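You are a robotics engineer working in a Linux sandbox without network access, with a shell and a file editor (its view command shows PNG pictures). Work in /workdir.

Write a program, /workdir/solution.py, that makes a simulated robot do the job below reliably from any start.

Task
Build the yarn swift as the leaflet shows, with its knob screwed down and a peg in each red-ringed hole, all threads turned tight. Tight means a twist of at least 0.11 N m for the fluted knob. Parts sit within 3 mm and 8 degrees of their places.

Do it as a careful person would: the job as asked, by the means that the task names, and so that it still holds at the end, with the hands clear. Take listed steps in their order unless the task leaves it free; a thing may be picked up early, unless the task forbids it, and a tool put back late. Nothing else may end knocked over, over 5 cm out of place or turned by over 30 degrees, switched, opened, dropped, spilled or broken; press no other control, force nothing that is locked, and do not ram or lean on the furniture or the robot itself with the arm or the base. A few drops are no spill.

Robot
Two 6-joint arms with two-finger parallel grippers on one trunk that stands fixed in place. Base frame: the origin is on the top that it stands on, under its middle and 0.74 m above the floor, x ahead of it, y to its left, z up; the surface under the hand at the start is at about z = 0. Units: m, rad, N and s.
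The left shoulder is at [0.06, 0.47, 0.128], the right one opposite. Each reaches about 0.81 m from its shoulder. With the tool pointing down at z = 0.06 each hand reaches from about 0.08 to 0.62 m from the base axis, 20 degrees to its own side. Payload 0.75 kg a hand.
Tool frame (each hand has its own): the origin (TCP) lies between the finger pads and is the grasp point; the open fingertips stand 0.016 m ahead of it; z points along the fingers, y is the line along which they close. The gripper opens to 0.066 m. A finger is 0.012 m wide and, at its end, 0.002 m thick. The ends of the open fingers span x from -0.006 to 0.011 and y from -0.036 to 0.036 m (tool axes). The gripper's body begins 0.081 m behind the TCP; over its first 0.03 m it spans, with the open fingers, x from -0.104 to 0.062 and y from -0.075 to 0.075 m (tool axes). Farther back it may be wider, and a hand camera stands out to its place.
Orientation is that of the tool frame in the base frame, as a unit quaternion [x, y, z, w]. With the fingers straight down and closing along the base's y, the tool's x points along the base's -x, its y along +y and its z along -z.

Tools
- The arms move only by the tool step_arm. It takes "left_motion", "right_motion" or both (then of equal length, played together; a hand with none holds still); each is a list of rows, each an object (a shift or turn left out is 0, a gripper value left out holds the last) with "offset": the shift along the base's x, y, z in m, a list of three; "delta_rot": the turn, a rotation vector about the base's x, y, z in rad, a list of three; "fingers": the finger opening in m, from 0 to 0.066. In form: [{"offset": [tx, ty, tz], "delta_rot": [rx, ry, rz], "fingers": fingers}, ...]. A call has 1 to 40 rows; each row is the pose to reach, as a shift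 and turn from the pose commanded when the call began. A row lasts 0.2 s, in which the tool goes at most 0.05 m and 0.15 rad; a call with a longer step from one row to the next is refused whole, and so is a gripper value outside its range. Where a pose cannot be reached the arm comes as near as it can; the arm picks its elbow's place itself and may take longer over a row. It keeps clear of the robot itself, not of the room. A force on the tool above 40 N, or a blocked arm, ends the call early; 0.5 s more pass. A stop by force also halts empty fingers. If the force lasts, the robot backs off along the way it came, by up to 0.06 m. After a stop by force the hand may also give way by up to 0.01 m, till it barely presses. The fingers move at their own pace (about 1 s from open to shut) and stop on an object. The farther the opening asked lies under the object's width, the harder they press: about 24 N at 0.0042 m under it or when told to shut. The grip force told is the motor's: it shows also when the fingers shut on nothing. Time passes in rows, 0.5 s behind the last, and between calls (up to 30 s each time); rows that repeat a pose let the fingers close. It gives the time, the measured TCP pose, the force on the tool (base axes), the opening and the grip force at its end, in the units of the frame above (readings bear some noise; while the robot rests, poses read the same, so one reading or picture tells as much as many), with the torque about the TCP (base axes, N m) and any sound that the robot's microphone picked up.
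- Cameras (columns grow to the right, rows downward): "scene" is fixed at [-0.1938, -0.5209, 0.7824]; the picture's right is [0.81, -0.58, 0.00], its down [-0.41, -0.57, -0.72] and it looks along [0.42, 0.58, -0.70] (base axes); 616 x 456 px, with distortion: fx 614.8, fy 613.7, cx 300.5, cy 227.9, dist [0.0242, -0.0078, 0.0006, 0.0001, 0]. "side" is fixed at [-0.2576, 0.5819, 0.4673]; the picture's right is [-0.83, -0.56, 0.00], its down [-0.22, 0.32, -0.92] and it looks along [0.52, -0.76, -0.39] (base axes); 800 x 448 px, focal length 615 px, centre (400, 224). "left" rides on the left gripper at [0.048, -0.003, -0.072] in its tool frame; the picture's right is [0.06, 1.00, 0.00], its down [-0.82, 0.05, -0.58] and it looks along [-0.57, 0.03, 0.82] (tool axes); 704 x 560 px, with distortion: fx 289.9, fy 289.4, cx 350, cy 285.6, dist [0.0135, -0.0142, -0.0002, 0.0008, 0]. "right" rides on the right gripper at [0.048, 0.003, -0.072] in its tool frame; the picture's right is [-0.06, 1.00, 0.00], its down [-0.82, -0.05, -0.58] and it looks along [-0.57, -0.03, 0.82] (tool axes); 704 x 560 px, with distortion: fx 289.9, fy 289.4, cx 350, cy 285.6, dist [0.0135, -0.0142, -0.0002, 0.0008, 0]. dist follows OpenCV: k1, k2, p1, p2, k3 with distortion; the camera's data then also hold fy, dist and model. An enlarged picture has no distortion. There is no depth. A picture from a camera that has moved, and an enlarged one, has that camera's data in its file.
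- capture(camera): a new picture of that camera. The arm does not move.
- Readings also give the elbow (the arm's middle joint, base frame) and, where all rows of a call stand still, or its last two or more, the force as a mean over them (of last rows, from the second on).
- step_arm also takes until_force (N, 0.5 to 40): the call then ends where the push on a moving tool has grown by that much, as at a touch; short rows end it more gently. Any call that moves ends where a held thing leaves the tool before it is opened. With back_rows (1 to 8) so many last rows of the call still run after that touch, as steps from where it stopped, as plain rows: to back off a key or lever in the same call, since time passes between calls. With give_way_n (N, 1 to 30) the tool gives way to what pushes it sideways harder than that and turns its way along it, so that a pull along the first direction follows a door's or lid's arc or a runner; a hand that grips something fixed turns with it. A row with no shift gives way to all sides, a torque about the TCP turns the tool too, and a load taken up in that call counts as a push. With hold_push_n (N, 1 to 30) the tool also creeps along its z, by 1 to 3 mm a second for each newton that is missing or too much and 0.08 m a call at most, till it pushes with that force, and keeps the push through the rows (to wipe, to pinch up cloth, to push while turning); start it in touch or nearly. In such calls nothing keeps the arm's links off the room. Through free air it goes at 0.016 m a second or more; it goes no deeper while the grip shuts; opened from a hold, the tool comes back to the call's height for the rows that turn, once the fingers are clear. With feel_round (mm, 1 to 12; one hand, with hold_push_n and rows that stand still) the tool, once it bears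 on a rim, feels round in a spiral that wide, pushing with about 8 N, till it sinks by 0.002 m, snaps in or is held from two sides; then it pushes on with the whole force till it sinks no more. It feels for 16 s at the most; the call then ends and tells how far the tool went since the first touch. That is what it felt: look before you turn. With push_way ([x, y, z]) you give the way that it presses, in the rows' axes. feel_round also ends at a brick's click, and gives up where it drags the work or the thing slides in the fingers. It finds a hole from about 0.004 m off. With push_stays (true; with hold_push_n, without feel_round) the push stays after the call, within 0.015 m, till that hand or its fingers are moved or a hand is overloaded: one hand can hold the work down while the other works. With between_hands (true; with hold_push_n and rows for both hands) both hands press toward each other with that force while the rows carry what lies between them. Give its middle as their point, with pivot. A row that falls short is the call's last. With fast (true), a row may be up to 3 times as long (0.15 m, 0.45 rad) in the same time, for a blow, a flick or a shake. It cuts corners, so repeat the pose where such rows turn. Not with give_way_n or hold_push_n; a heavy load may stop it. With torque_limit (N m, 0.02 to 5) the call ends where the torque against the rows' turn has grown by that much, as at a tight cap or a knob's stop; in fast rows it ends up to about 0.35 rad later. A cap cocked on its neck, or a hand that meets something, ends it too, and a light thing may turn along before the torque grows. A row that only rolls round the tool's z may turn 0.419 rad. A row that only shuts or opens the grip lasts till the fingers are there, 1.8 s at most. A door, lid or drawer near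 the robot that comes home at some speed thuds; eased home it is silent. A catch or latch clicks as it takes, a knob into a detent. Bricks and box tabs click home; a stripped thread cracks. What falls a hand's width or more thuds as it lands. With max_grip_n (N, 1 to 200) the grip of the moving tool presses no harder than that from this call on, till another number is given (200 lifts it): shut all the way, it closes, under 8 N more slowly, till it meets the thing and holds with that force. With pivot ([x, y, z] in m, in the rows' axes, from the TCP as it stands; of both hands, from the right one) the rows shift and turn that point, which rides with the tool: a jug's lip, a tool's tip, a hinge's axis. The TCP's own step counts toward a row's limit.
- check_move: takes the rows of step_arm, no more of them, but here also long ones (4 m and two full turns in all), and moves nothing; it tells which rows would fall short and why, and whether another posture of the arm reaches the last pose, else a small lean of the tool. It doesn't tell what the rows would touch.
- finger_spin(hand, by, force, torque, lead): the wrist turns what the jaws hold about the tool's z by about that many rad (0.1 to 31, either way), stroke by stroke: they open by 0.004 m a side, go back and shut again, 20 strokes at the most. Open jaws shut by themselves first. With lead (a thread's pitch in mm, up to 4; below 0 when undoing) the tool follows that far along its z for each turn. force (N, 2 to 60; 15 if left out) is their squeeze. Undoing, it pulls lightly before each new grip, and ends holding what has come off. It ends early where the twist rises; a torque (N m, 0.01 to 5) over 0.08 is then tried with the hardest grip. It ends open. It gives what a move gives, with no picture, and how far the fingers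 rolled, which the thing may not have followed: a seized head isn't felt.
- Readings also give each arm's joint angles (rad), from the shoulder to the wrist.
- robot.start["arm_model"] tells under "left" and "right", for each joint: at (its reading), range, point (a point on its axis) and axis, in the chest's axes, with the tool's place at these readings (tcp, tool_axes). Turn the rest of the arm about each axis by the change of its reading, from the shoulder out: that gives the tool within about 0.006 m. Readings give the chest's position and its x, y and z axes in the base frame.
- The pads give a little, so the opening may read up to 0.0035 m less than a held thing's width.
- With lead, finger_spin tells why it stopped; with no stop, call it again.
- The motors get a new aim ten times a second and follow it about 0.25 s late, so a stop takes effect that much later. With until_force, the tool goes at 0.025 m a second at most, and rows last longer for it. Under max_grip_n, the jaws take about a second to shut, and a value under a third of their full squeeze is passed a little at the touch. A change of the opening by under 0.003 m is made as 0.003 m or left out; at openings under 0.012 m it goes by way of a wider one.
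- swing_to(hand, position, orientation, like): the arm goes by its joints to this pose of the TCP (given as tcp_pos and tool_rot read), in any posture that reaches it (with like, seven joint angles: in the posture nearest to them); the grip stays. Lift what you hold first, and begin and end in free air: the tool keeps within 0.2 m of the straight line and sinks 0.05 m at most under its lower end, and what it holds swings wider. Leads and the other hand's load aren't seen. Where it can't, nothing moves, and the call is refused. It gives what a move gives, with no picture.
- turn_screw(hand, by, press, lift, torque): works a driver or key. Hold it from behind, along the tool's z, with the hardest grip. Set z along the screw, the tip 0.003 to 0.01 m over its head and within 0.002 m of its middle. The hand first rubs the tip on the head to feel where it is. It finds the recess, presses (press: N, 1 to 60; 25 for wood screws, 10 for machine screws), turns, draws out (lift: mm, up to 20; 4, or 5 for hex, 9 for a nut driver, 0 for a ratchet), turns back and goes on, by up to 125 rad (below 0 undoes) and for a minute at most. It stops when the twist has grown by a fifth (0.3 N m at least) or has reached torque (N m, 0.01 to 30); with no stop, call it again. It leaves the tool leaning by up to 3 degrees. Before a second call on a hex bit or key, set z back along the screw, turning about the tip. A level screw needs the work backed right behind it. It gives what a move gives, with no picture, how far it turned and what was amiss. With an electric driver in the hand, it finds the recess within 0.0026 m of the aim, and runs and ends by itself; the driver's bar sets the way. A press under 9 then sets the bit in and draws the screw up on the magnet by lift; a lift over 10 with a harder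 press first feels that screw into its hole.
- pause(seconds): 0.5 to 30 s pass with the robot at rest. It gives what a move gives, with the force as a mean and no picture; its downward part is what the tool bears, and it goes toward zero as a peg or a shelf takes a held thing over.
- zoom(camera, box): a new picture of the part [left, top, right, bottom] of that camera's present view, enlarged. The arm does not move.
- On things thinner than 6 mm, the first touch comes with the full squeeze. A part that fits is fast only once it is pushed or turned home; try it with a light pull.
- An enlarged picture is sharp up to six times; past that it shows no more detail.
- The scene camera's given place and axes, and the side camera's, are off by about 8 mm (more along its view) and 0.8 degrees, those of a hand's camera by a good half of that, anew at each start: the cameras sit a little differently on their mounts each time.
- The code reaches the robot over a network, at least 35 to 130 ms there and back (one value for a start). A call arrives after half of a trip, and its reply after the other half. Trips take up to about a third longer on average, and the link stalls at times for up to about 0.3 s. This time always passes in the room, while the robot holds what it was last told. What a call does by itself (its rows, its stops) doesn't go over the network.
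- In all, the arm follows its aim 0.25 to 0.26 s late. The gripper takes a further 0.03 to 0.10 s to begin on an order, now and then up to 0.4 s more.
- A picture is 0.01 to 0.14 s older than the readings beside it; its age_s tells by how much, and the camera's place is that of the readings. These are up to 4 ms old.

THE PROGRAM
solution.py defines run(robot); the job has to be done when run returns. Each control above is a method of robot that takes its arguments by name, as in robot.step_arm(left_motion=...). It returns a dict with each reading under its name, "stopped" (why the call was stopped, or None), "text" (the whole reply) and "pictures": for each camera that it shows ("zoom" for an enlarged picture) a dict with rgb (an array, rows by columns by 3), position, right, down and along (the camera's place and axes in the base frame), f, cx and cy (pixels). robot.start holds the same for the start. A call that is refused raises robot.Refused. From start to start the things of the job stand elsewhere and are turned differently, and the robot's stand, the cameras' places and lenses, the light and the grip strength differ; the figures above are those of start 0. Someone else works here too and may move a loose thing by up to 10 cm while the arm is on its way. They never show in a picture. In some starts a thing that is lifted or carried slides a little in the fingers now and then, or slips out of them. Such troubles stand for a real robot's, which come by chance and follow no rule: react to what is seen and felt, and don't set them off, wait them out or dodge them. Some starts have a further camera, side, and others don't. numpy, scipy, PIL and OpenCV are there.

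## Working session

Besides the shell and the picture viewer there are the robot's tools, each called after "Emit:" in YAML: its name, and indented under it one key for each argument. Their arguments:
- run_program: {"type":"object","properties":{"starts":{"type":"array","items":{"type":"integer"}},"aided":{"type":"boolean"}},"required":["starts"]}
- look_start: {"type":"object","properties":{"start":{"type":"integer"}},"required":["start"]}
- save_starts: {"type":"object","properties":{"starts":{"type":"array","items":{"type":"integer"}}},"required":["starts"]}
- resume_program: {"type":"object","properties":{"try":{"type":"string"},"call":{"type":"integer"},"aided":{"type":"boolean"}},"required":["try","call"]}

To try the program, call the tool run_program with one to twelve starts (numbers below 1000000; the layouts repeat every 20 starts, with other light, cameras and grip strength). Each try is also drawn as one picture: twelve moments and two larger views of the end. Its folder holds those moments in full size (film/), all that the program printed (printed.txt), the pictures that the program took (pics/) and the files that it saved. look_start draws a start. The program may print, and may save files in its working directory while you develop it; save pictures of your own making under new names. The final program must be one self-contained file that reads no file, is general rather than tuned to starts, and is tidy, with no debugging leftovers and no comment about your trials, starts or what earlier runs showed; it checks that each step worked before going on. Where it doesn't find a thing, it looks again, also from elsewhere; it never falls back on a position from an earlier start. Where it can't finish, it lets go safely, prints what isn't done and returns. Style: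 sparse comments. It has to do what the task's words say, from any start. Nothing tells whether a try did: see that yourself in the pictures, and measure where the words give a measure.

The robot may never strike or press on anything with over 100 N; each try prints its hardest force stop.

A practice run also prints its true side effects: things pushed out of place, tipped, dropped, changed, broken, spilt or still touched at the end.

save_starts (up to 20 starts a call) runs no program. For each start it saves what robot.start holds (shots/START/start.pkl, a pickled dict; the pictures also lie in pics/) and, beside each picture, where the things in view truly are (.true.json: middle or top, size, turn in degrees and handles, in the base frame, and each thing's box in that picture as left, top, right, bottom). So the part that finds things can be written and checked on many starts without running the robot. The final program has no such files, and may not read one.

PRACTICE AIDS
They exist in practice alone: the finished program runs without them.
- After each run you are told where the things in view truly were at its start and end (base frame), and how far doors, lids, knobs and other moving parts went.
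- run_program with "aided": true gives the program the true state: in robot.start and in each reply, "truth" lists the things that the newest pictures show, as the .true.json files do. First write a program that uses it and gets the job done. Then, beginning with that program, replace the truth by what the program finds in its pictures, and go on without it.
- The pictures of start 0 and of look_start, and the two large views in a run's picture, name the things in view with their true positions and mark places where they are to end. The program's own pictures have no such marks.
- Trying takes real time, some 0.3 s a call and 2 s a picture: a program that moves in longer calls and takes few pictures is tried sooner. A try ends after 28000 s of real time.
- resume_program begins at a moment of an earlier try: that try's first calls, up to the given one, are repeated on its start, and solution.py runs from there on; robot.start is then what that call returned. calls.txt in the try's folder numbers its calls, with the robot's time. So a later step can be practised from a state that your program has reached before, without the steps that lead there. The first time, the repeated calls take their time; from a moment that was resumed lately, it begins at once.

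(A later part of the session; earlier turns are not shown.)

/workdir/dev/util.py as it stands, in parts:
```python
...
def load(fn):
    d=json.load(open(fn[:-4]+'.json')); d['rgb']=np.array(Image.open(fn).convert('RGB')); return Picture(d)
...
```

```bash
cd /workdir; ls; ls src dev runs; cat src/a_geom.py src/b_shape.py
```

```text
dev
mont.py
pics
runs
shots
solution.py
src
start0
dev:
__pycache__
fingerfit.py
id1.py
id2.py
id3.pkl
id3.py
id4.py
logrobot.py
mount.pkl
plot.py
rect.py
shapefit.py
t_finger.py
util.py

runs:
002_start0
003_start0
004_start0
005_start0
006_start0
007_start0
008_start0
008_start13
008_start2
008_start8

src:
__pycache__
a_geom.py
b_shape.py
c_parts.py
d_fit.py
import math

import cv2
import numpy as np
from scipy import ndimage
from scipy.optimize import least_squares
from scipy.spatial import ConvexHull
from scipy.spatial.transform import Rotation

MM = 1e-3
DEG = math.pi / 180
EX, EY, EZ = np.eye(3)


# ---------------------------------------------------------------- geometry

def norm(v):
    return float(np.linalg.norm(v))


def unit(v):
    v = np.asarray(v, float)
    return v / max(norm(v), 1e-12)


def wrap(angle, period=2 * math.pi):
    return (angle + period / 2) % period - period / 2


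def heading(angle):
    return np.array([math.cos(angle), math.sin(angle), 0.0])


def rot(w):
    return cv2.Rodrigues(np.array(w, float))[0]


def rotvec(R):
    w = 0.5 * np.array([R[2, 1] - R[1, 2], R[0, 2] - R[2, 0], R[1, 0] - R[0, 1]])
    s, c = norm(w), 0.5 * (R[0, 0] + R[1, 1] + R[2, 2] - 1)
    if c < -0.9:
        return Rotation.from_matrix(R).as_rotvec()
    return w * (math.atan2(s, c) / s if s > 1e-12 else 1.0)


def rot_between(a, b):
    axis = np.cross(a, b)
    return rot(unit(axis) * math.atan2(norm(axis), np.dot(a, b)))


def pose(p=(0, 0, 0), R=None):
    T = np.eye(4)
    T[:3, 3] = p
    if R is not None:
        T[:3, :3] = R
    return T


def flat_pose(p, yaw=0.0):
    return pose(p, rot(EZ * yaw))


def inv(T):
    R = T[:3, :3].T
    return pose(-R @ T[:3, 3], R)


def apply(T, P):
    return np.asarray(P, float) @ T[:3, :3].T + T[:3, 3]


def moved(T, d):
    """T shifted by d[:3] and turned by d[3:] about its own origin, in the outer axes."""
    return pose(T[:3, 3] + d[:3], rot(d[3:]) @ T[:3, :3])


def shifted(T, d):
    return pose(T[:3, 3] + d, T[:3, :3])


def gap(A, B):
    """The d with moved(B, d) == A."""
    return np.r_[A[:3, 3] - B[:3, 3], rotvec(A[:3, :3] @ B[:3, :3].T)]


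def yaw_of(T):
    return math.atan2(T[1, 0], T[0, 0])


def tilt_of(T):
    return math.acos(np.clip(T[2, 2], -1, 1))


class Chain:
    """Kinematics of one arm."""
    JOINTS = [0, 1, 3, 4, 5, 6]

    def __init__(self, model, chest):
        pick = lambda key: np.array(model[key], float)[self.JOINTS]
        self.q0, self.limits = pick('at'), pick('range')
        self.points = pick('point') + chest
        self.axes = np.array([unit(a) for a in pick('axis')])
        u, _, vt = np.linalg.svd(np.array(model['tool_axes'], float).T)
        self.tool = pose(np.array(model['tcp']) + chest, u @ vt)

    def frames(self, q):
        R, p = np.eye(3), np.zeros(3)
        points, axes = np.empty((6, 3)), np.empty((6, 3))
        for i in range(6):
            points[i], axes[i] = R @ self.points[i] + p, R @ self.axes[i]
            R = R @ rot(self.axes[i] * (q[i] - self.q0[i]))
            p = points[i] - R @ self.points[i]
        return pose(p, R) @ self.tool, points, axes

    def forward(self, q):
        return self.frames(q)[0]

    def jacobian(self, q):
        T, points, axes = self.frames(q)
        return T, np.vstack([np.cross(axes, T[:3, 3] - points).T, axes.T])

    def inverse(self, goal, q, steps=30):
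        """Joint angles near q that give this pose, or None."""
        q = np.array(q, float)
        for _ in range(steps):
            T, J = self.jacobian(q)
            e = gap(goal, T)
            if norm(e) < 1e-6:
                return q
            dq = np.linalg.solve(J.T @ J + 1e-7 * np.eye(6), J.T @ e)
            q += dq * min(1.0, 0.4 / np.abs(dq).max())
        return None
from a_geom import *


# ---------------------------------------------------------------- shapes

class Shape:
    """Convex solids, which hide things, and the edges that show in a picture. Built in mm."""

    def __init__(self):
        self.solids, self.lines, self.circles, self.walls = [], [], [], []

    def box(self, low, high, edges=True):
        low, high = np.array(low) * MM, np.array(high) * MM
        self.solids.append(np.vstack([np.c_[np.eye(3), high], np.c_[-np.eye(3), -low]]))
        if edges:
            self.outline([(x, y, high[2] / MM) for x, y in self.corners(low / MM, high / MM)])
            self.outline([(x, y, low[2] / MM) for x, y in self.corners(low / MM, high / MM)])
            for x, y in self.corners(low / MM, high / MM):
                self.line((x, y, low[2] / MM), (x, y, high[2] / MM))
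        return self

    def hull(self, points):
        planes = ConvexHull(np.array(points) * MM).equations * [1, 1, 1, -1]
        self.solids.append(np.unique(planes.round(7), axis=0))
        return self

    @staticmethod
    def corners(low, high):
        return [(low[0], low[1]), (high[0], low[1]), (high[0], high[1]), (low[0], high[1])]

    def line(self, a, b, density=1.0):
        self.lines.append((np.array(a) * MM, np.array(b) * MM, density))
        return self

    def outline(self, points, density=1.0):
        for a, b in zip(points, points[1:] + points[:1]):
            self.line(a, b, density)
        return self

    def circle(self, centre, radius, density=1.0):
        self.circles.append((np.array(centre) * MM, radius * MM, density))
        return self

    def lathe(self, profile, density=1.0):
        """A turned body about z; the profile lists (radius, height) upward."""
        angle = np.arange(14) * 2 * math.pi / 14
        for (r0, z0), (r1, z1) in zip(profile, profile[1:]):
            if z1 > z0:
                nr, nz = unit([z1 - z0, r0 - r1])
                self.walls.append((r0 * MM, z0 * MM, r1 * MM, z1 * MM, nr, nz, density))
                reach = (nr * r0 * math.cos(math.pi / 14) + nz * z0) * MM
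                sides = np.c_[nr * np.cos(angle), nr * np.sin(angle), [nz] * 14, [reach] * 14]
                self.solids.append(np.vstack([sides, [0, 0, 1, z1 * MM], [0, 0, -1, -z0 * MM]]))
        return self

    def edges(self, eye, spacing):
        """Points on the edges as seen from the eye, their tangents and the numbers of their curves."""
        lines = list(self.lines)
        for r0, z0, r1, z1, nr, nz, density in self.walls:
            c = (nr * r0 + nz * (z0 - eye[2])) / (nr * math.hypot(eye[0], eye[1]) + 1e-9)
            for side in (-1, 1):
                out = heading(math.atan2(eye[1], eye[0]) + side * math.acos(np.clip(c, -1, 1)))
                lines.append((r0 * out + z0 * EZ, r1 * out + z1 * EZ, density * (abs(c) < 0.95)))
        points, tangents, curves = [], [], []
        for k, (a, b, density) in enumerate(lines):
            n = int(norm(b - a) * density / spacing + 0.5)
            points.append(a + np.outer((np.arange(n) + 0.5) / max(n, 1), b - a))
            tangents.append(np.tile(unit(b - a), (n, 1)))
            curves.append(np.full(n, k))
        for k, (centre, radius, density) in enumerate(self.circles):
            n = max(8, int(2 * math.pi * radius * density / spacing))
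            t = (np.arange(n) + 0.5) * 2 * math.pi / n
            points.append(centre + radius * np.c_[np.cos(t), np.sin(t), 0 * t])
            tangents.append(np.c_[-np.sin(t), np.cos(t), 0 * t])
            curves.append(np.full(n, len(lines) + k))
        return np.vstack(points), np.vstack(tangents), np.concatenate(curves)

    def hides(self, points, eye, margin=-0.15 * MM):
        hidden = np.zeros(len(points), bool)
        for planes in self.solids:
            room = planes[:, 3] + margin - points @ planes[:, :3].T
            rate = (eye - points) @ planes[:, :3].T
            t = room / np.where(np.abs(rate) < 1e-12, 1e-12, rate)
            enter = np.where(rate <= -1e-12, t, 0).max(1)
            leave = np.where(rate > -1e-12, t, 1).min(1)
            hidden |= np.maximum(enter, 0) < np.minimum(leave, 1)
        return hidden

    def distance(self, points):
        """A lower bound on each point's distance from the solids."""
        return np.min([(points @ s[:, :3].T - s[:, 3]).max(1) for s in self.solids], axis=0)


class Picture:
    def __init__(self, data):
        self.rgb = np.ascontiguousarray(data['rgb'][:, :, :3])
        self.height, self.width = self.rgb.shape[:2]
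        self.f = np.array([data['f'], data.get('fy', data['f'])])
        self.centre = np.array([data['cx'], data['cy']]) - 0.5
        self.dist = np.array(data['dist'], float) if data.get('dist') is not None else np.zeros(5)
        u, _, vt = np.linalg.svd(np.array([data['right'], data['down'], data['along']], float).T)
        self.given = pose(data['position'], u @ vt)
        self.pose = self.given
        self.cache = {}

    def pixels(self, P):
        """Where points given in the camera's frame show; far outside for those out of view."""
        z = np.maximum(P[..., 2], 1e-4)
        x, y = P[..., 0] / z, P[..., 1] / z
        r2 = np.minimum(x * x + y * y, 3.0)
        k1, k2, p1, p2, k3 = self.dist
        k = 1 + r2 * (k1 + r2 * (k2 + r2 * k3))
        xc, yc = np.clip(x, -2, 2), np.clip(y, -2, 2)
        u = x * k + 2 * p1 * xc * yc + p2 * (r2 + 2 * xc * xc)
        v = y * k + p1 * (r2 + 2 * yc * yc) + 2 * p2 * xc * yc
        return np.stack([u, v], -1) * self.f + self.centre

    def project(self, P):
        return self.pixels(apply(inv(self.pose), P))

    def inside(self, uv, border=3):
        return ((uv[..., 0] > border) & (uv[..., 0] < self.width - 1 - border) &
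                (uv[..., 1] > border) & (uv[..., 1] < self.height - 1 - border))

    def smooth(self, sigma):
        if sigma not in self.cache:
            self.cache[sigma] = cv2.GaussianBlur(self.rgb.astype(np.float32), (0, 0), sigma)
        return self.cache[sigma]

    def sample(self, uv, sigma=0.8):
        uv = uv.astype(np.float32)
        return cv2.remap(self.smooth(sigma), uv[..., 0], uv[..., 1], cv2.INTER_LINEAR,
                         borderMode=cv2.BORDER_REPLICATE)

    def find_edges(self, uv, normal, step):
        """Along each normal: the offset of the likeliest edge in pixels, and its strength."""
        along = np.c_[-normal[:, 1], normal[:, 0]]
        s = np.arange(-9, 10) * step * 0.6
        grid = (uv[:, None, None] + s[None, :, None, None] * normal[:, None, None] +
                (np.array([-1.2, 0, 1.2]) * step)[None, None, :, None] * along[:, None, None])
        colour = self.sample(grid.reshape(len(uv), -1, 2), 0.7 * step).reshape(len(uv), -1, 3, 3).mean(2)
        level = colour.mean((1, 2))[:, None] + 30
        change = colour[:, 2:] - colour[:, :-2]
        grey = change.mean(2, keepdims=True)
        g = np.linalg.norm(grey + 2.0 * (change - grey), axis=2) / level
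        a, b, c = g[:, :-2], g[:, 1:-1], g[:, 2:]
        offset = s[2:-2] + 0.3 * step * (a - c) / np.minimum(a - 2 * b + c, -1e-9) * ((b > a) & (b >= c))
        strength = np.where((b > a) & (b >= c), b / (b + 0.08), 0)
        best = np.argmax(strength * np.exp(-0.5 * (offset / (2.5 * step)) ** 2), axis=1)
        rows = np.arange(len(uv))
        return offset[rows, best], strength[rows, best]

    def edge_maps(self, blur):
        """At half size, for eight directions: how near an edge of that direction lies."""
        if 'edges' not in self.cache:
            small = cv2.resize(self.smooth(0.8), None, fx=0.5, fy=0.5, interpolation=cv2.INTER_AREA)
            grey = small.mean(2, keepdims=True)
            level = cv2.blur(grey, (7, 7)) + 30
            small = grey + 2.0 * (small - grey)
            gx, gy = (cv2.Sobel(small, -1, *d, scale=0.25) for d in ((1, 0), (0, 1)))
            xx, yy, xy = (gx * gx).sum(2), (gy * gy).sum(2), (gx * gy).sum(2)
            size = np.sqrt(xx + yy) / level
            size = size ** 2 / (size ** 2 + 0.2 ** 2)
            double = np.arctan2(2 * xy, xx - yy)
            self.cache['edges'] = [size * np.maximum(np.cos(double - k * math.pi / 4), 0) ** 3 for k in range(8)]
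        if ('edges', blur) not in self.cache:
            reach = np.ones((2 * int(blur / 4) + 1,) * 2, np.uint8)
            maps = [cv2.GaussianBlur(cv2.dilate(m.astype(np.float32), reach), (0, 0), 0.3 + blur / 4)
                    for m in self.cache['edges']]
            maps = np.array([m - 0.6 * cv2.blur(m, (int(11 + 3 * blur),) * 2) for m in maps])
            maps[:, [0, -1]] = maps[:, :, [0, -1]] = 0.05
            self.cache['edges', blur] = maps
        return self.cache['edges', blur]
```

```bash
cd /workdir; cat src/c_parts.py src/d_fit.py; cat dev/util.py dev/logrobot.py mont.py
```

```text
from b_shape import *

# ---------------------------------------------------------------- the kit (origins at the middle of the underside)

FELT_Z = 9 * MM
HUB_TOP, SPINDLE_TOP = 34 * MM, 70 * MM
WASHER_HEIGHT, BAR_HEIGHT, KNOB_HEIGHT, STUB, PEG_HEIGHT = 8 * MM, 16 * MM, 21 * MM, 14 * MM, 104 * MM
RING_AT = 125 * MM
HOLDERS = np.array([(x, y, 11) for y in (230, -230) for x in (-55, 35)]) * MM


def base_shape():
    shape = Shape().lathe([(70, 0), (70, 18), (64, 24), (22, 24), (17, 34)])
    shape.lathe([(4, 34), (4, 69), (3, 70)], 2)
    for r, z, density in ((70, 10, 0.5), (70, 18, 1), (64, 24, 1), (22, 24, 1), (17, 34, 1), (3, 70, 2)):
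        shape.circle((0, 0, z), r, density)
    return shape


def washer_shape():
    shape = Shape().lathe([(15, 0), (15, 8)])
    return shape.circle((0, 0, 8), 15).circle((0, 0, 0), 15, 0.5).circle((0, 0, 8), 4.5, 2)


def bar_shape(notch_up):
    notch = 13.5
    plain, cut = (0, 16) if notch_up else (16, 0)
    shape = Shape().box((-175, -13, 0), (-notch, 13, 16), False).box((notch, -13, 0), (175, 13, 16), False)
    shape.box((-20, -13, min(plain, 8)), (20, 13, max(plain, 8)), False)
    side = [(-175, plain), (175, plain), (175, cut), (notch, cut), (notch, 8), (-notch, 8), (-notch, cut), (-175, cut)]
    for (x0, z0), (x1, z1) in zip(side, side[1:] + side[:1]):
        for y in (-13, 13):
            shape.line((x0, y, z0), (x1, y, z1), 0.5 if abs(x1 - x0) > 50 else 1.5)
        shape.line((x0, -13, z0), (x0, 13, z0), 1.5)
    shape.circle((0, 0, 8 if notch_up else 16), 4.7, 2)
    for end in (-1, 1):
        for x, r in ((95, 5.0), (155, 5.0), (125, 10.3), (125, 5.3)):
            shape.circle((end * x, 0, 16), r, 1.5)
    return shape


def knob_shape():
    shape = Shape().lathe([(17, 0), (17, 18)], 0.5).lathe([(16.4, 18), (14.9, 21)])
    return shape.circle((0, 0, 21), 14.9, 1.5).circle((0, 0, 18), 16.4).circle((0, 0, 0), 17, 0.5)


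def peg_shape():
    shape = Shape().lathe([(4.3, 0), (4.3, 14)])
    shape.lathe([(9.5, 14), (9.5, 17.5), (7, 21.5), (7, 89), (9, 94), (9, 99), (5, 104)])
    return shape.circle((0, 0, 104), 5).circle((0, 0, 14), 9.5, 0.5)


def board_shape():
    shape = Shape().box((-165, -260, 0), (165, 260, 8), False)
    shape.outline([(x, y, 9) for x, y in Shape.corners((-161.6, -256.6), (161.6, 256.6))], 0.5)
    for x, y, _ in HOLDERS / MM:
        shape.box((x - 15, y - 15, 9), (x + 15, y + 15, 25))
    return shape


def fingers_shape(opening):
    """In the tool's frame."""
    shape = Shape()
    for side in (-1, 1):
        at = lambda x, y, z: (x + 3, side * (y + opening / 2 / MM - 0.15), z)
        shape.line(at(5.1, 0, 16), at(-5.1, 0, 16), 3)
        shape.line(at(5.1, 1.1, 16), at(13.2, 19.4, -24)).line(at(-5.1, 0, 16), at(-19.4, 4.1, -24))
        shape.hull([at(*p) for p in ((5.1, 0, 16), (-5.1, 0, 16), (5.1, 1.1, 16), (-5.1, 1.1, 16), (13.2, 19.4, -24),
                                     (13.2, 4.1, -24), (-19.4, 4.1, -24), (-19.4, 19.4, -24))])
        shape.hull([at(x, y, z) for x, z in ((13, -22), (-20, -24), (26, -40), (-28, -42), (24, -56), (-24, -75))
                    for y in (4, 30)])
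    return shape


BASE, WASHER, KNOB, PEG, BOARD = base_shape(), washer_shape(), knob_shape(), peg_shape(), board_shape()
BROWN, PALE = bar_shape(True), bar_shape(False)
from c_parts import *


# ---------------------------------------------------------------- fitting shapes to pictures

def spread(shift, turn, axes=None, lever=(0, 0, 0)):
    """How far a pose may be off: mm and degrees along the given axes, turning about origin + lever."""
    R = np.eye(3) if axes is None else axes[:3, :3]
    S = np.zeros((6, 6))
    S[:3, :3] = R * (np.ones(3) * shift * MM)
    S[3:, 3:] = R * (np.ones(3) * turn * DEG)
    S[:3, 3:] = np.cross(lever, S[3:, 3:].T).T
    return S


class Item:
    """A shape in a fit. One that rides is fixed to the camera; one that is unseen only hides others."""

    def __init__(self, shape, T, loose=None, rides=False, unseen=False, parent=None):
        self.shape, self.T, self.rides, self.unseen, self.parent = shape, T, rides, unseen, parent
        self.loose = np.zeros((6, 6)) if loose is None else loose
        self.support, self.seen, self.off = 0.0, 0, np.zeros(6)


class Fit:
    """Moves one camera and some items, each within its spread, onto the edges in that camera's pictures."""

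    def __init__(self, pictures, items, camera_loose=None):
        self.pictures, self.items = pictures, items
        self.camera = pictures[0].pose
        self.camera_loose = np.zeros((6, 6)) if camera_loose is None else camera_loose
        self.state = np.zeros(6 + 6 * len(items))
        self.rng = np.random.default_rng(0)
        self.covariance = np.eye(len(self.state))

    def visible(self, picture, item, spacing):
        eye = apply(inv(item.T), self.camera[:3, 3])
        points, tangents, _ = item.shape.edges(eye, spacing * max(norm(eye), 0.08) / picture.f[0])
        points, tangents = apply(item.T, points), tangents @ item.T[:3, :3].T
        keep = picture.inside(picture.project(points))
        for other in self.items:
            if keep.any():
                back = inv(other.T)
                keep[keep] = ~other.shape.hides(apply(back, points[keep]), apply(back, self.camera[:3, 3]),
                                                -0.15 * MM if other is item else 0.3 * MM)
        return points[keep], tangents[keep]

    def samples(self, picture, spacing, chosen=None):
        """Pixels, normals, item numbers and the pixels' derivatives by the state."""
        picture.pose = self.camera
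        parts = []
        for k, item in enumerate(self.items):
            if item.unseen or (chosen is not None and item not in chosen):
                continue
            P, tangents = self.visible(picture, item, spacing)
            local = apply(inv(self.camera), P)
            by_point = np.zeros((len(P), 2, 3))
            by_point[:, [0, 1], [0, 1]] = 1
            by_point[:, :, 2] = -local[:, :2] / local[:, 2:]
            by_point = (by_point * picture.f[:, None] / local[:, 2, None, None]) @ self.camera[:3, :3].T
            about = lambda T: np.concatenate([by_point, np.cross((P - T[:3, 3])[:, None], by_point)], axis=2)
            J = np.zeros((len(P), 2, len(self.state)))
            for mover in (item, item.parent):
                if mover is not None:
                    i = 6 + 6 * self.items.index(mover)
                    J[:, :, i:i + 6] = about(mover.T) @ mover.loose
            if not item.rides:
                J[:, :, :6] = -about(self.camera) @ self.camera_loose
            t = np.einsum('nij,nj->ni', by_point, tangents)
            normal = np.c_[-t[:, 1], t[:, 0]] / (np.linalg.norm(t, axis=1)[:, None] + 1e-9)
            parts.append((picture.pixels(local), normal, np.full(len(P), k), J))
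        return [np.concatenate(column) for column in zip(*parts)]

    def advance(self, d):
        self.state += d
        camera = moved(self.camera, self.camera_loose @ d[:6])
        own = {item: moved(item.T, item.loose @ d[6 + 6 * k:12 + 6 * k]) @ inv(item.T)
               for k, item in enumerate(self.items)}
        for k, item in enumerate(self.items):
            item.T = own[item] @ item.T
            if item.parent is not None:
                item.T = own[item.parent] @ item.T
            if item.rides:
                item.T = camera @ inv(self.camera) @ item.T
            item.off = self.state[6 + 6 * k:12 + 6 * k]
        self.camera = camera
        for picture in self.pictures:
            picture.pose = camera

    def search(self, item=None, by=None, rounds=2):
        """Coarse search over one item's spread, or the camera's, judged by the edges of the items in by."""
        by = by or ([item] if item else [i for i in self.items if not i.rides])
        first = 6 + 6 * self.items.index(item) if item else 0
        span = slice(first, first + 6)
        picture, limit = self.pictures[0], 60.0
        for _ in range(rounds):
            uv, normal, _, J = self.samples(picture, 5, by)
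            if len(uv) < 10:
                return self
            pick = self.rng.permutation(len(uv))[:260]
            uv, normal, J = uv[pick], normal[pick], J[pick][:, :, span]
            way = np.round(np.arctan2(normal[:, 1], normal[:, 0]) * 8 / math.pi).astype(int) % 8
            stiffness = np.einsum('nia,nib->ab', J, J) / len(uv)
            reach = min(limit, math.sqrt(np.linalg.eigvalsh(stiffness)[-1]) + 1e-3)
            best, scale = np.zeros((1, 6)), (1e3 if limit == 60.0 else reach)
            for blur in [b for b in (16, 8, 4, 2) if b <= max(reach / 2, 2)] + [1]:
                root = np.linalg.cholesky(np.linalg.inv(np.eye(6) / 1.4 + stiffness / scale ** 2))
                count = 5000 if len(best) == 1 else 2000
                tries = np.vstack([best, best[np.arange(count) % len(best)] + self.rng.normal(size=(count, 6)) @ root.T])
                maps = picture.edge_maps(blur)
                u, v = (np.clip((uv[:, i] + 0.5 + tries @ J[:, i].T) / 2, 0, maps.shape[2 - i] - 1).astype(np.int32)
                        for i in (0, 1))
                score = maps[way, v, u].mean(1) - 0.002 * ((tries + self.state[span]) ** 2).sum(1)
                best, scale = tries[np.argsort(-score)[:40]], 0.7 * blur
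            d = np.zeros(len(self.state))
            d[span] = best[0]
            self.advance(d)
            limit = 8.0
        return self

    def refine(self, steps=(2.5, 1.6, 1, 1)):
        for step in steps:
            rows = []
            for picture in self.pictures:
                uv, normal, owner, J = self.samples(picture, 5)
                if len(uv):
                    rows.append((*picture.find_edges(uv, normal, step), owner, np.einsum('ni,nia->na', normal, J)))
            if not rows:
                return self
            offset, strength, owner, J = (np.concatenate(column) for column in zip(*rows))
            d = np.zeros(len(self.state))
            for _ in range(6):
                weight = strength ** 2 / (1 + ((offset - J @ d) / (0.9 * step)) ** 2) ** 2 / step ** 2
                information = J.T @ (J * weight[:, None]) + np.eye(len(d))
                d = np.linalg.solve(information, J.T @ (weight * offset) - self.state)
            self.advance(d)
        self.covariance = np.linalg.inv(information)
        good = (strength > 0.4) & (np.abs(offset - J @ d) < 1.2 * step)
        for k, item in enumerate(self.items):
            item.seen = int(good[owner == k].sum())
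            item.support = item.seen / max((owner == k).sum(), 1)
        return self

    def camera_covariance(self):
        return self.camera_loose @ self.covariance[:6, :6] @ self.camera_loose.T
import sys,json,pickle,glob,os; sys.path[:0]=['/workdir/src','/workdir/dev']
from d_fit import *
from PIL import Image
np.set_printoptions(precision=4,suppress=True,linewidth=200)
def load(fn):
    d=json.load(open(fn[:-4]+'.json')); d['rgb']=np.array(Image.open(fn).convert('RGB')); return Picture(d)
def visible(pic,items,k,px=6):
    sh,T=items[k]
    eye=apply(inv(T),pic.pose[:3,3])
    P,Tn,cv=sh.edges(eye,px*norm(eye)/pic.f[0])
    W=apply(T,P); uv=pic.project(W); ok=pic.inside(uv)
    for s2,T2 in items:
        I=inv(T2); ok[ok]&=~s2.hides(apply(I,W[ok]),apply(I,pic.pose[:3,3]))
    return P[ok],Tn[ok],cv[ok]
def draw(pic,items,scale=1,px=6):
    im=cv2.resize(pic.rgb,None,fx=scale,fy=scale,interpolation=cv2.INTER_CUBIC)
    for k in range(len(items)):
        P,_,_=visible(pic,items,k,px)
        for u in pic.project(apply(items[k][1],P)):
            cv2.circle(im,tuple(int(round(16*((x+0.5)*scale-0.5))) for x in u),12,(0,255,255),-1,cv2.LINE_AA,4)
    return im
def save(fn,ims,cols=2,scale=1):
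    ims=[cv2.resize(i,None,fx=scale,fy=scale,interpolation=cv2.INTER_AREA) if scale!=1 else i for i in ims]
    h=max(i.shape[0] for i in ims);w=max(i.shape[1] for i in ims)
    W=np.zeros((h*((len(ims)+cols-1)//cols),w*cols,3),np.uint8)
    for k,i in enumerate(ims): W[k//cols*h:k//cols*h+i.shape[0],k%cols*w:k%cols*w+i.shape[1]]=i
    Image.fromarray(W).save(fn)
def rd(r,h): return pose(r[h+'_tcp_pos'],Rotation.from_quat(r[h+'_tool_rot']).as_matrix())
def runpics(run):
    """[(log index, Picture, last readings)]"""
    L=pickle.load(open(run+'/log.pkl','rb'))
    fs=[f for f in sorted(glob.glob(run+'/pics/*.png'),key=lambda f:int(os.path.basename(f).split('_')[0])) if not os.path.basename(f).startswith('000')]
    out=[];last=L[0][2]
    for i,(name,k,r) in enumerate(L):
        if 'left_tcp_pos' in r: last=r
        if i and r['pictures']: out.append((i,fs[len(out)],k,last))
    return out
def mount(h):
    s=1 if h=='left' else -1
    u,_,vt=np.linalg.svd(np.array([[0.06*s,1,0],[-0.82,0.05*s,-0.58],[-0.57,0.03*s,0.82]]).T)
    return pose([0.048,-0.003*s,-0.072],u@vt)

def drawfit(fit,k=0,scale=1,px=6):
    pic=fit.pictures[k]
    im=cv2.resize(pic.rgb,None,fx=scale,fy=scale,interpolation=cv2.INTER_CUBIC)
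    uv,n,own,J=fit.samples(pic,px)
    for u in uv: cv2.circle(im,tuple(int(round(16*((x+0.5)*scale-0.5))) for x in u),12,(0,255,255),-1,cv2.LINE_AA,4)
    return im
def world0():
    it=[(BASE,flat_pose([0.25,0,0.009])),(WASHER,flat_pose([0.2471,0.1041,0.009])),(BROWN,flat_pose([0.135,0,0.009],-90*DEG)),
        (PALE,flat_pose([0.3602,-0.0423,0.009],93*DEG+0.0045)),(KNOB,flat_pose([0.2847,-0.1565,0.009])),(BOARD,flat_pose([0.26,0,0]))]
    return it+[(PEG,flat_pose(np.array([0.26,0,0])+h)) for h in HOLDERS]
MOUNT=pickle.load(open('/workdir/dev/mount.pkl','rb')) if os.path.exists('/workdir/dev/mount.pkl') else None
def truemount(start,h):
    d=pickle.load(open(f'/workdir/shots/{start}/start.pkl','rb')); pic=Picture(d['pictures'][h]); pic.pose=MOUNT[h]
    return Fit([pic],[Item(fingers_shape(d[h+'_gripper_width']),np.eye(4))],spread(4,0.35)).search().refine().camera
import pickle,time
class Log:
    def __init__(s,robot):
        s.robot=robot; s.Refused=robot.Refused; s.start=robot.start; s.L=[]; s.add('start',{},robot.start)
    def add(s,name,k,r):
        d={a:b for a,b in r.items() if a!='pictures'}
        d['pictures']={c:{a:b for a,b in p.items() if a!='rgb'} for c,p in r['pictures'].items()}
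        s.L.append((name,k,d))
    def __getattr__(s,name):
        def f(**k):
            r=getattr(s.robot,name)(**k); s.add(name,k,r); return r
        return f
    def save(s): pickle.dump(s.L,open('log.pkl','wb'))
import sys
from PIL import Image, ImageDraw
def mont(out,files,cols=2,scale=1.0):
    ims=[Image.open(f).convert('RGB') for f in files]
    w=int(max(i.width for i in ims)*scale);h=int(max(i.height for i in ims)*scale)
    rows=(len(ims)+cols-1)//cols
    W=Image.new('RGB',(w*cols,h*rows))
    for k,i in enumerate(ims):
        i=i.resize((int(i.width*scale),int(i.height*scale)),Image.LANCZOS)
        ImageDraw.Draw(i).text((3,3),'/'.join(files[k].split('/')[-3:]),fill=(255,0,255))
        W.paste(i,((k%cols)*w,(k//cols)*h))
    W.save(out)
if __name__=='__main__':
    mont(sys.argv[1],sys.argv[4:],int(sys.argv[2]),float(sys.argv[3]))
```

View /workdir/start0/pics/000_scene.png

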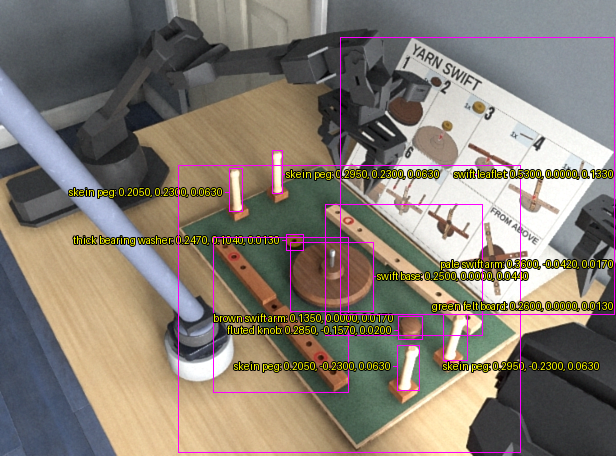

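```bash
cd /workdir; cat solution.py; cat dev/id4.py; python - <<'E'
import pickle,json
d=pickle.load(open('shots/0/start.pkl','rb'))
print(d.keys())
print(json.dumps(d['arm_model'],default=str)[:2500])
print(open('shots/0/pics/000_scene.true.json').read()[:2500])
E
```

```text
import sys; sys.path[:0]=['/workdir/src','/workdir/dev']
from b_shape import *
from logrobot import Log
def run(robot):
    robot=Log(robot)
    DOWN=np.diag([-1.,1,-1]); rng=np.random.default_rng(1)
    cmd={};ch={};q={}
    for h,s in (('left',1),('right',-1)):
        p=[0.3,0.38*s,0.25]
        r=robot.swing_to(hand=h,position=p,orientation=[0,1,0,0],like=robot.start[h+'_joint angles'])
        cmd[h]=pose(p,DOWN); ch[h]=Chain(robot.start['arm_model'][h],np.array([0,0,0.128]))
        q[h]=ch[h].inverse(cmd[h],np.array(r[h+'_joint angles'])[Chain.JOINTS])
    for k in range(30):
        new={}
        for h,s in (('left',1),('right',-1)):
            while True:
                az=rng.uniform(-0.4,0.1)*s; d=rng.uniform(0.22,0.55)
                p=np.array([0.06,0.47*s,rng.uniform(0.1,0.25)])+d*heading(az)
                if p[0]>0.52: p[1]=np.sign(s)*max(abs(p[1]),0.45)
                if abs(p[1])<0.38: p[2]=max(p[2],0.2)
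                if p[0]>0.55: continue
                t=rng.uniform(-0.2,0.4); 
                R=rot(t*np.array([math.sin(az),-math.cos(az),0]))@rot(rng.normal(size=3)*[0.1,0.1,0])@rot(EZ*rng.uniform(-0.8,0.8))@DOWN
                qq=ch[h].inverse(pose(p,R),q[h])
                if qq is not None and qq[2]>0.4: break
            new[h]=qq
        n=max(int(max(norm(gap(ch[h].forward(new[h]),cmd[h])[:3])/0.03,norm(gap(ch[h].forward(new[h]),cmd[h])[3:])/0.1))+2 for h in new)
        kw={}
        for h in new:
            ds=[gap(ch[h].forward(q[h]+(new[h]-q[h])*(1-(1-i/n)**1.3)),cmd[h]) for i in range(1,n+1)]
            kw[h+'_motion']=[{'offset':list(d[:3]),'delta_rot':list(d[3:])} for d in ds]
            q[h]=new[h];cmd[h]=ch[h].forward(q[h])
        r=robot.step_arm(**kw)
        if r['stopped']: print(r['stopped']); break
    robot.save()
from util import *
for run in sys.argv[1:]:
  L=pickle.load(open(run+'/log.pkl','rb'))
  for h in('left','right'):
    ch=Chain(L[0][2]['arm_model'][h],np.array([0,0,0.128]));Q=[];C=[];G=[]
    for kind,k,r in L[1:]:
        if kind=='swing_to' and k['hand']==h: cmd=pose(k['position'],Rotation.from_quat(k['orientation']).as_matrix())
        elif kind=='step_arm':
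            row=k[h+'_motion'][-1]; cmd=moved(cmd,np.r_[row['offset'],row['delta_rot']])
        else: continue
        qj=np.array(r[h+'_joint angles'])[ch.JOINTS]; qr=ch.inverse(rd(r,h),qj)
        Q.append(qr);C.append(ch.inverse(cmd,qj))
        T,pts,ax=ch.frames(qr); G.append([np.cross(ax[j],pts[4]-pts[j])[2] if j<3 else np.cross(ax[j],T[:3,3]-pts[j])[2] for j in range(6)])
    Q,C,G=map(np.array,(Q,C,G)); s=''
    for j in range(6):
        d=np.diff(C[:,j]); ok=np.abs(d)>0.03; y=(C-Q)[1:,j][ok]*1000
        A=np.c_[G[1:,j],np.sign(d)][ok]
        if j==0: A[:,0]=0
        x=np.linalg.lstsq(A,y,rcond=None)[0]; s+=' | g%5.1f f%5.1f r%4.1f'%(x[0],x[1],(y-A@x).std())
    print(run[-9:],h[0],s)
dict_keys(['stopped', 'text', 'time', 'left_tcp_pos', 'left_tool_rot', 'left_wrist_force', 'left_torque', 'left_gripper_width', 'left_grip_force', 'left_joint angles', 'left_elbow', 'right_tcp_pos', 'right_tool_rot', 'right_wrist_force', 'right_torque', 'right_gripper_width', 'right_grip_force', 'right_joint angles', 'right_elbow', 'chest position', 'chest axes', 'pictures', 'arm_model'])
{"left": {"at": [1.113, 0.69202, 0.0, 0.52988, 0.00175, 1.94412, 1.1034], "range": [[-3.05433, 3.05433], [-1.81514, 1.22173], [0.0, 0.0], [0.03491, 3.10669], [-3.05433, 3.05433], [-1.8326, 2.19911], [-3.05433, 3.05433]], "point": [[0.06, 0.47, -0.048], [0.06, 0.47, 0.0], [0.06, 0.47, 0.0], [0.1649, 0.2571, 0.193], [0.2479, 0.0885, 0.2614], [0.2894, 0.0042, 0.2956], [0.2881, 0.0065, 0.1909]], "axis": [[0.0, 0.0, -1.0], [0.8971, 0.4419, 0.0], [0.0, 0.0, 0.0], [0.8971, 0.4419, 0.0], [-0.4153, 0.843, -0.3419], [0.8973, 0.4413, -0.0017], [0.0123, -0.0212, 0.9997]], "slides": [false, false, false, false, false, false, false], "tcp": [0.2871, 0.0085, 0.0959], "tool_axes": [[-0.9999, 0.0095, 0.0117],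 [0.0097, 0.9997, 0.021], [-0.0115, 0.0212, -0.9997]]}, "right": {"at": [0.30212, -0.18413, 0.0, 1.65841, -0.00157, 1.68616, 0.29863], "range": [[-3.05433, 3.05433], [-1.81514, 1.22173], [0.0, 0.0], [0.03491, 3.10669], [-3.05433, 3.05433], [-1.8326, 2.19911], [-3.05433, 3.05433]], "point": [[0.06, -0.47, -0.048], [0.06, -0.47, 0.0], [0.06, -0.47, 0.0], [0.0634, -0.4689, 0.3059], [0.2535, -0.4097, 0.3251], [0.3485, -0.3801, 0.3348], [0.3467, -0.3808, 0.23]], "axis": [[0.0, 0.0, 1.0], [-0.2976, 0.9547, 0.0], [0.0, 0.0, 0.0], [-0.2976, 0.9547, 0.0], [0.9503, 0.2962, 0.0963], [-0.2975, 0.9547, -0.0015], [-0.0175, -0.0071, -0.9998]], "slides": [false, false, false, false, false, false, false], "tcp": [0.3451, -0.3815, 0.1351], "tool_axes": [[-0.9999, -0.0025, 0.0167], [-0.0026, 1.0, -0.007], [-0.0167, -0.0071, -0.9998]]}}
{"time_s": 0.0, "things": [{"name": "swift base", "centre": [0.25, 0.0, 0.044], "size": [0.14, 0.14, 0.07], "yaw": -90.0, "tilt": 0, "foot_top_z": [0.009, 0.079], "box": [290, 242, 373, 311]}, {"name": "thick bearing washer", "centre": [0.247, 0.104, 0.013], "size": [0.03, 0.03, 0.008], "yaw": 97.0, "tilt": 0, "foot_top_z": [0.009, 0.017], "box": [286, 234, 303, 250]}, {"name": "brown swift arm", "centre": [0.135, 0.0, 0.017], "size": [0.35, 0.026, 0.016], "yaw": -90.0, "tilt": 0, "foot_top_z": [0.009, 0.025], "box": [213, 237, 348, 392]}, {"name": "pale swift arm", "centre": [0.36, -0.042, 0.017], "size": [0.35, 0.026, 0.016], "yaw": 93.0, "tilt": 0, "foot_top_z": [0.009, 0.025], "box": [325, 204, 482, 335]}, {"name": "skein peg", "centre": [0.295, -0.23, 0.063], "size": [0.019, 0.019, 0.104], "yaw": -90.0, "tilt": 0, "foot_top_z": [0.011, 0.115], "box": [443, 314, 467, 360]}, {"name": "skein peg", "centre": [0.295, 0.23, 0.063], "size": [0.019, 0.019, 0.104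], "yaw": -90.0, "tilt": 0, "foot_top_z": [0.011, 0.115], "box": [272, 150, 282, 193]}, {"name": "skein peg", "centre": [0.205, -0.23, 0.063], "size": [0.019, 0.019, 0.104], "yaw": -90.0, "tilt": 0, "foot_top_z": [0.011, 0.115], "box": [397, 345, 419, 390]}, {"name": "skein peg", "centre": [0.205, 0.23, 0.063], "size": [0.019, 0.019, 0.104], "yaw": -90.0, "tilt": 0, "foot_top_z": [0.011, 0.115], "box": [229, 168, 242, 211]}, {"name": "fluted knob", "centre": [0.285, -0.157, 0.02], "size": [0.036, 0.036, 0.021], "yaw": 104.0, "tilt": 0, "foot_top_z": [0.009, 0.03], "box": [398, 316, 422, 339]}, {"name": "green felt board", "centre": [0.26, 0.0, 0.013], "size": [0.52, 0.33, 0.025], "yaw": -90.0, "tilt": 0, "foot_top_z": [0.0, 0.025], "box": [178, 165, 520, 452]}, {"name": "swift leaflet", "centre": [0.53, 0.0, 0.133], "size": [0.42, 0.193, 0.265], "yaw": -90.0, "tilt": 0, "foot_top_z": [0.0, 0.265], "box": [340, 37, 614, 314]}]}
```

```bash
cd /workdir; ls shots/0/pics; python mont.py pics/all_scene_a.png 3 0.85 $(for i in 0 1 2 3 4 5 6 7 8; do echo shots/$i/pics/000_scene.png; done); python mont.py pics/all_scene_b.png 4 0.7 $(for i in 9 10 11 12 13 14 15 16 17 18 19; do echo shots/$i/pics/000_scene.png; done)
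```

```text
000_left.json
000_left.png
000_left.true.json
000_right.json
000_right.png
000_right.true.json
000_scene.json
000_scene.png
000_scene.true.json
000_side.json
000_side.png
000_side.true.json
```

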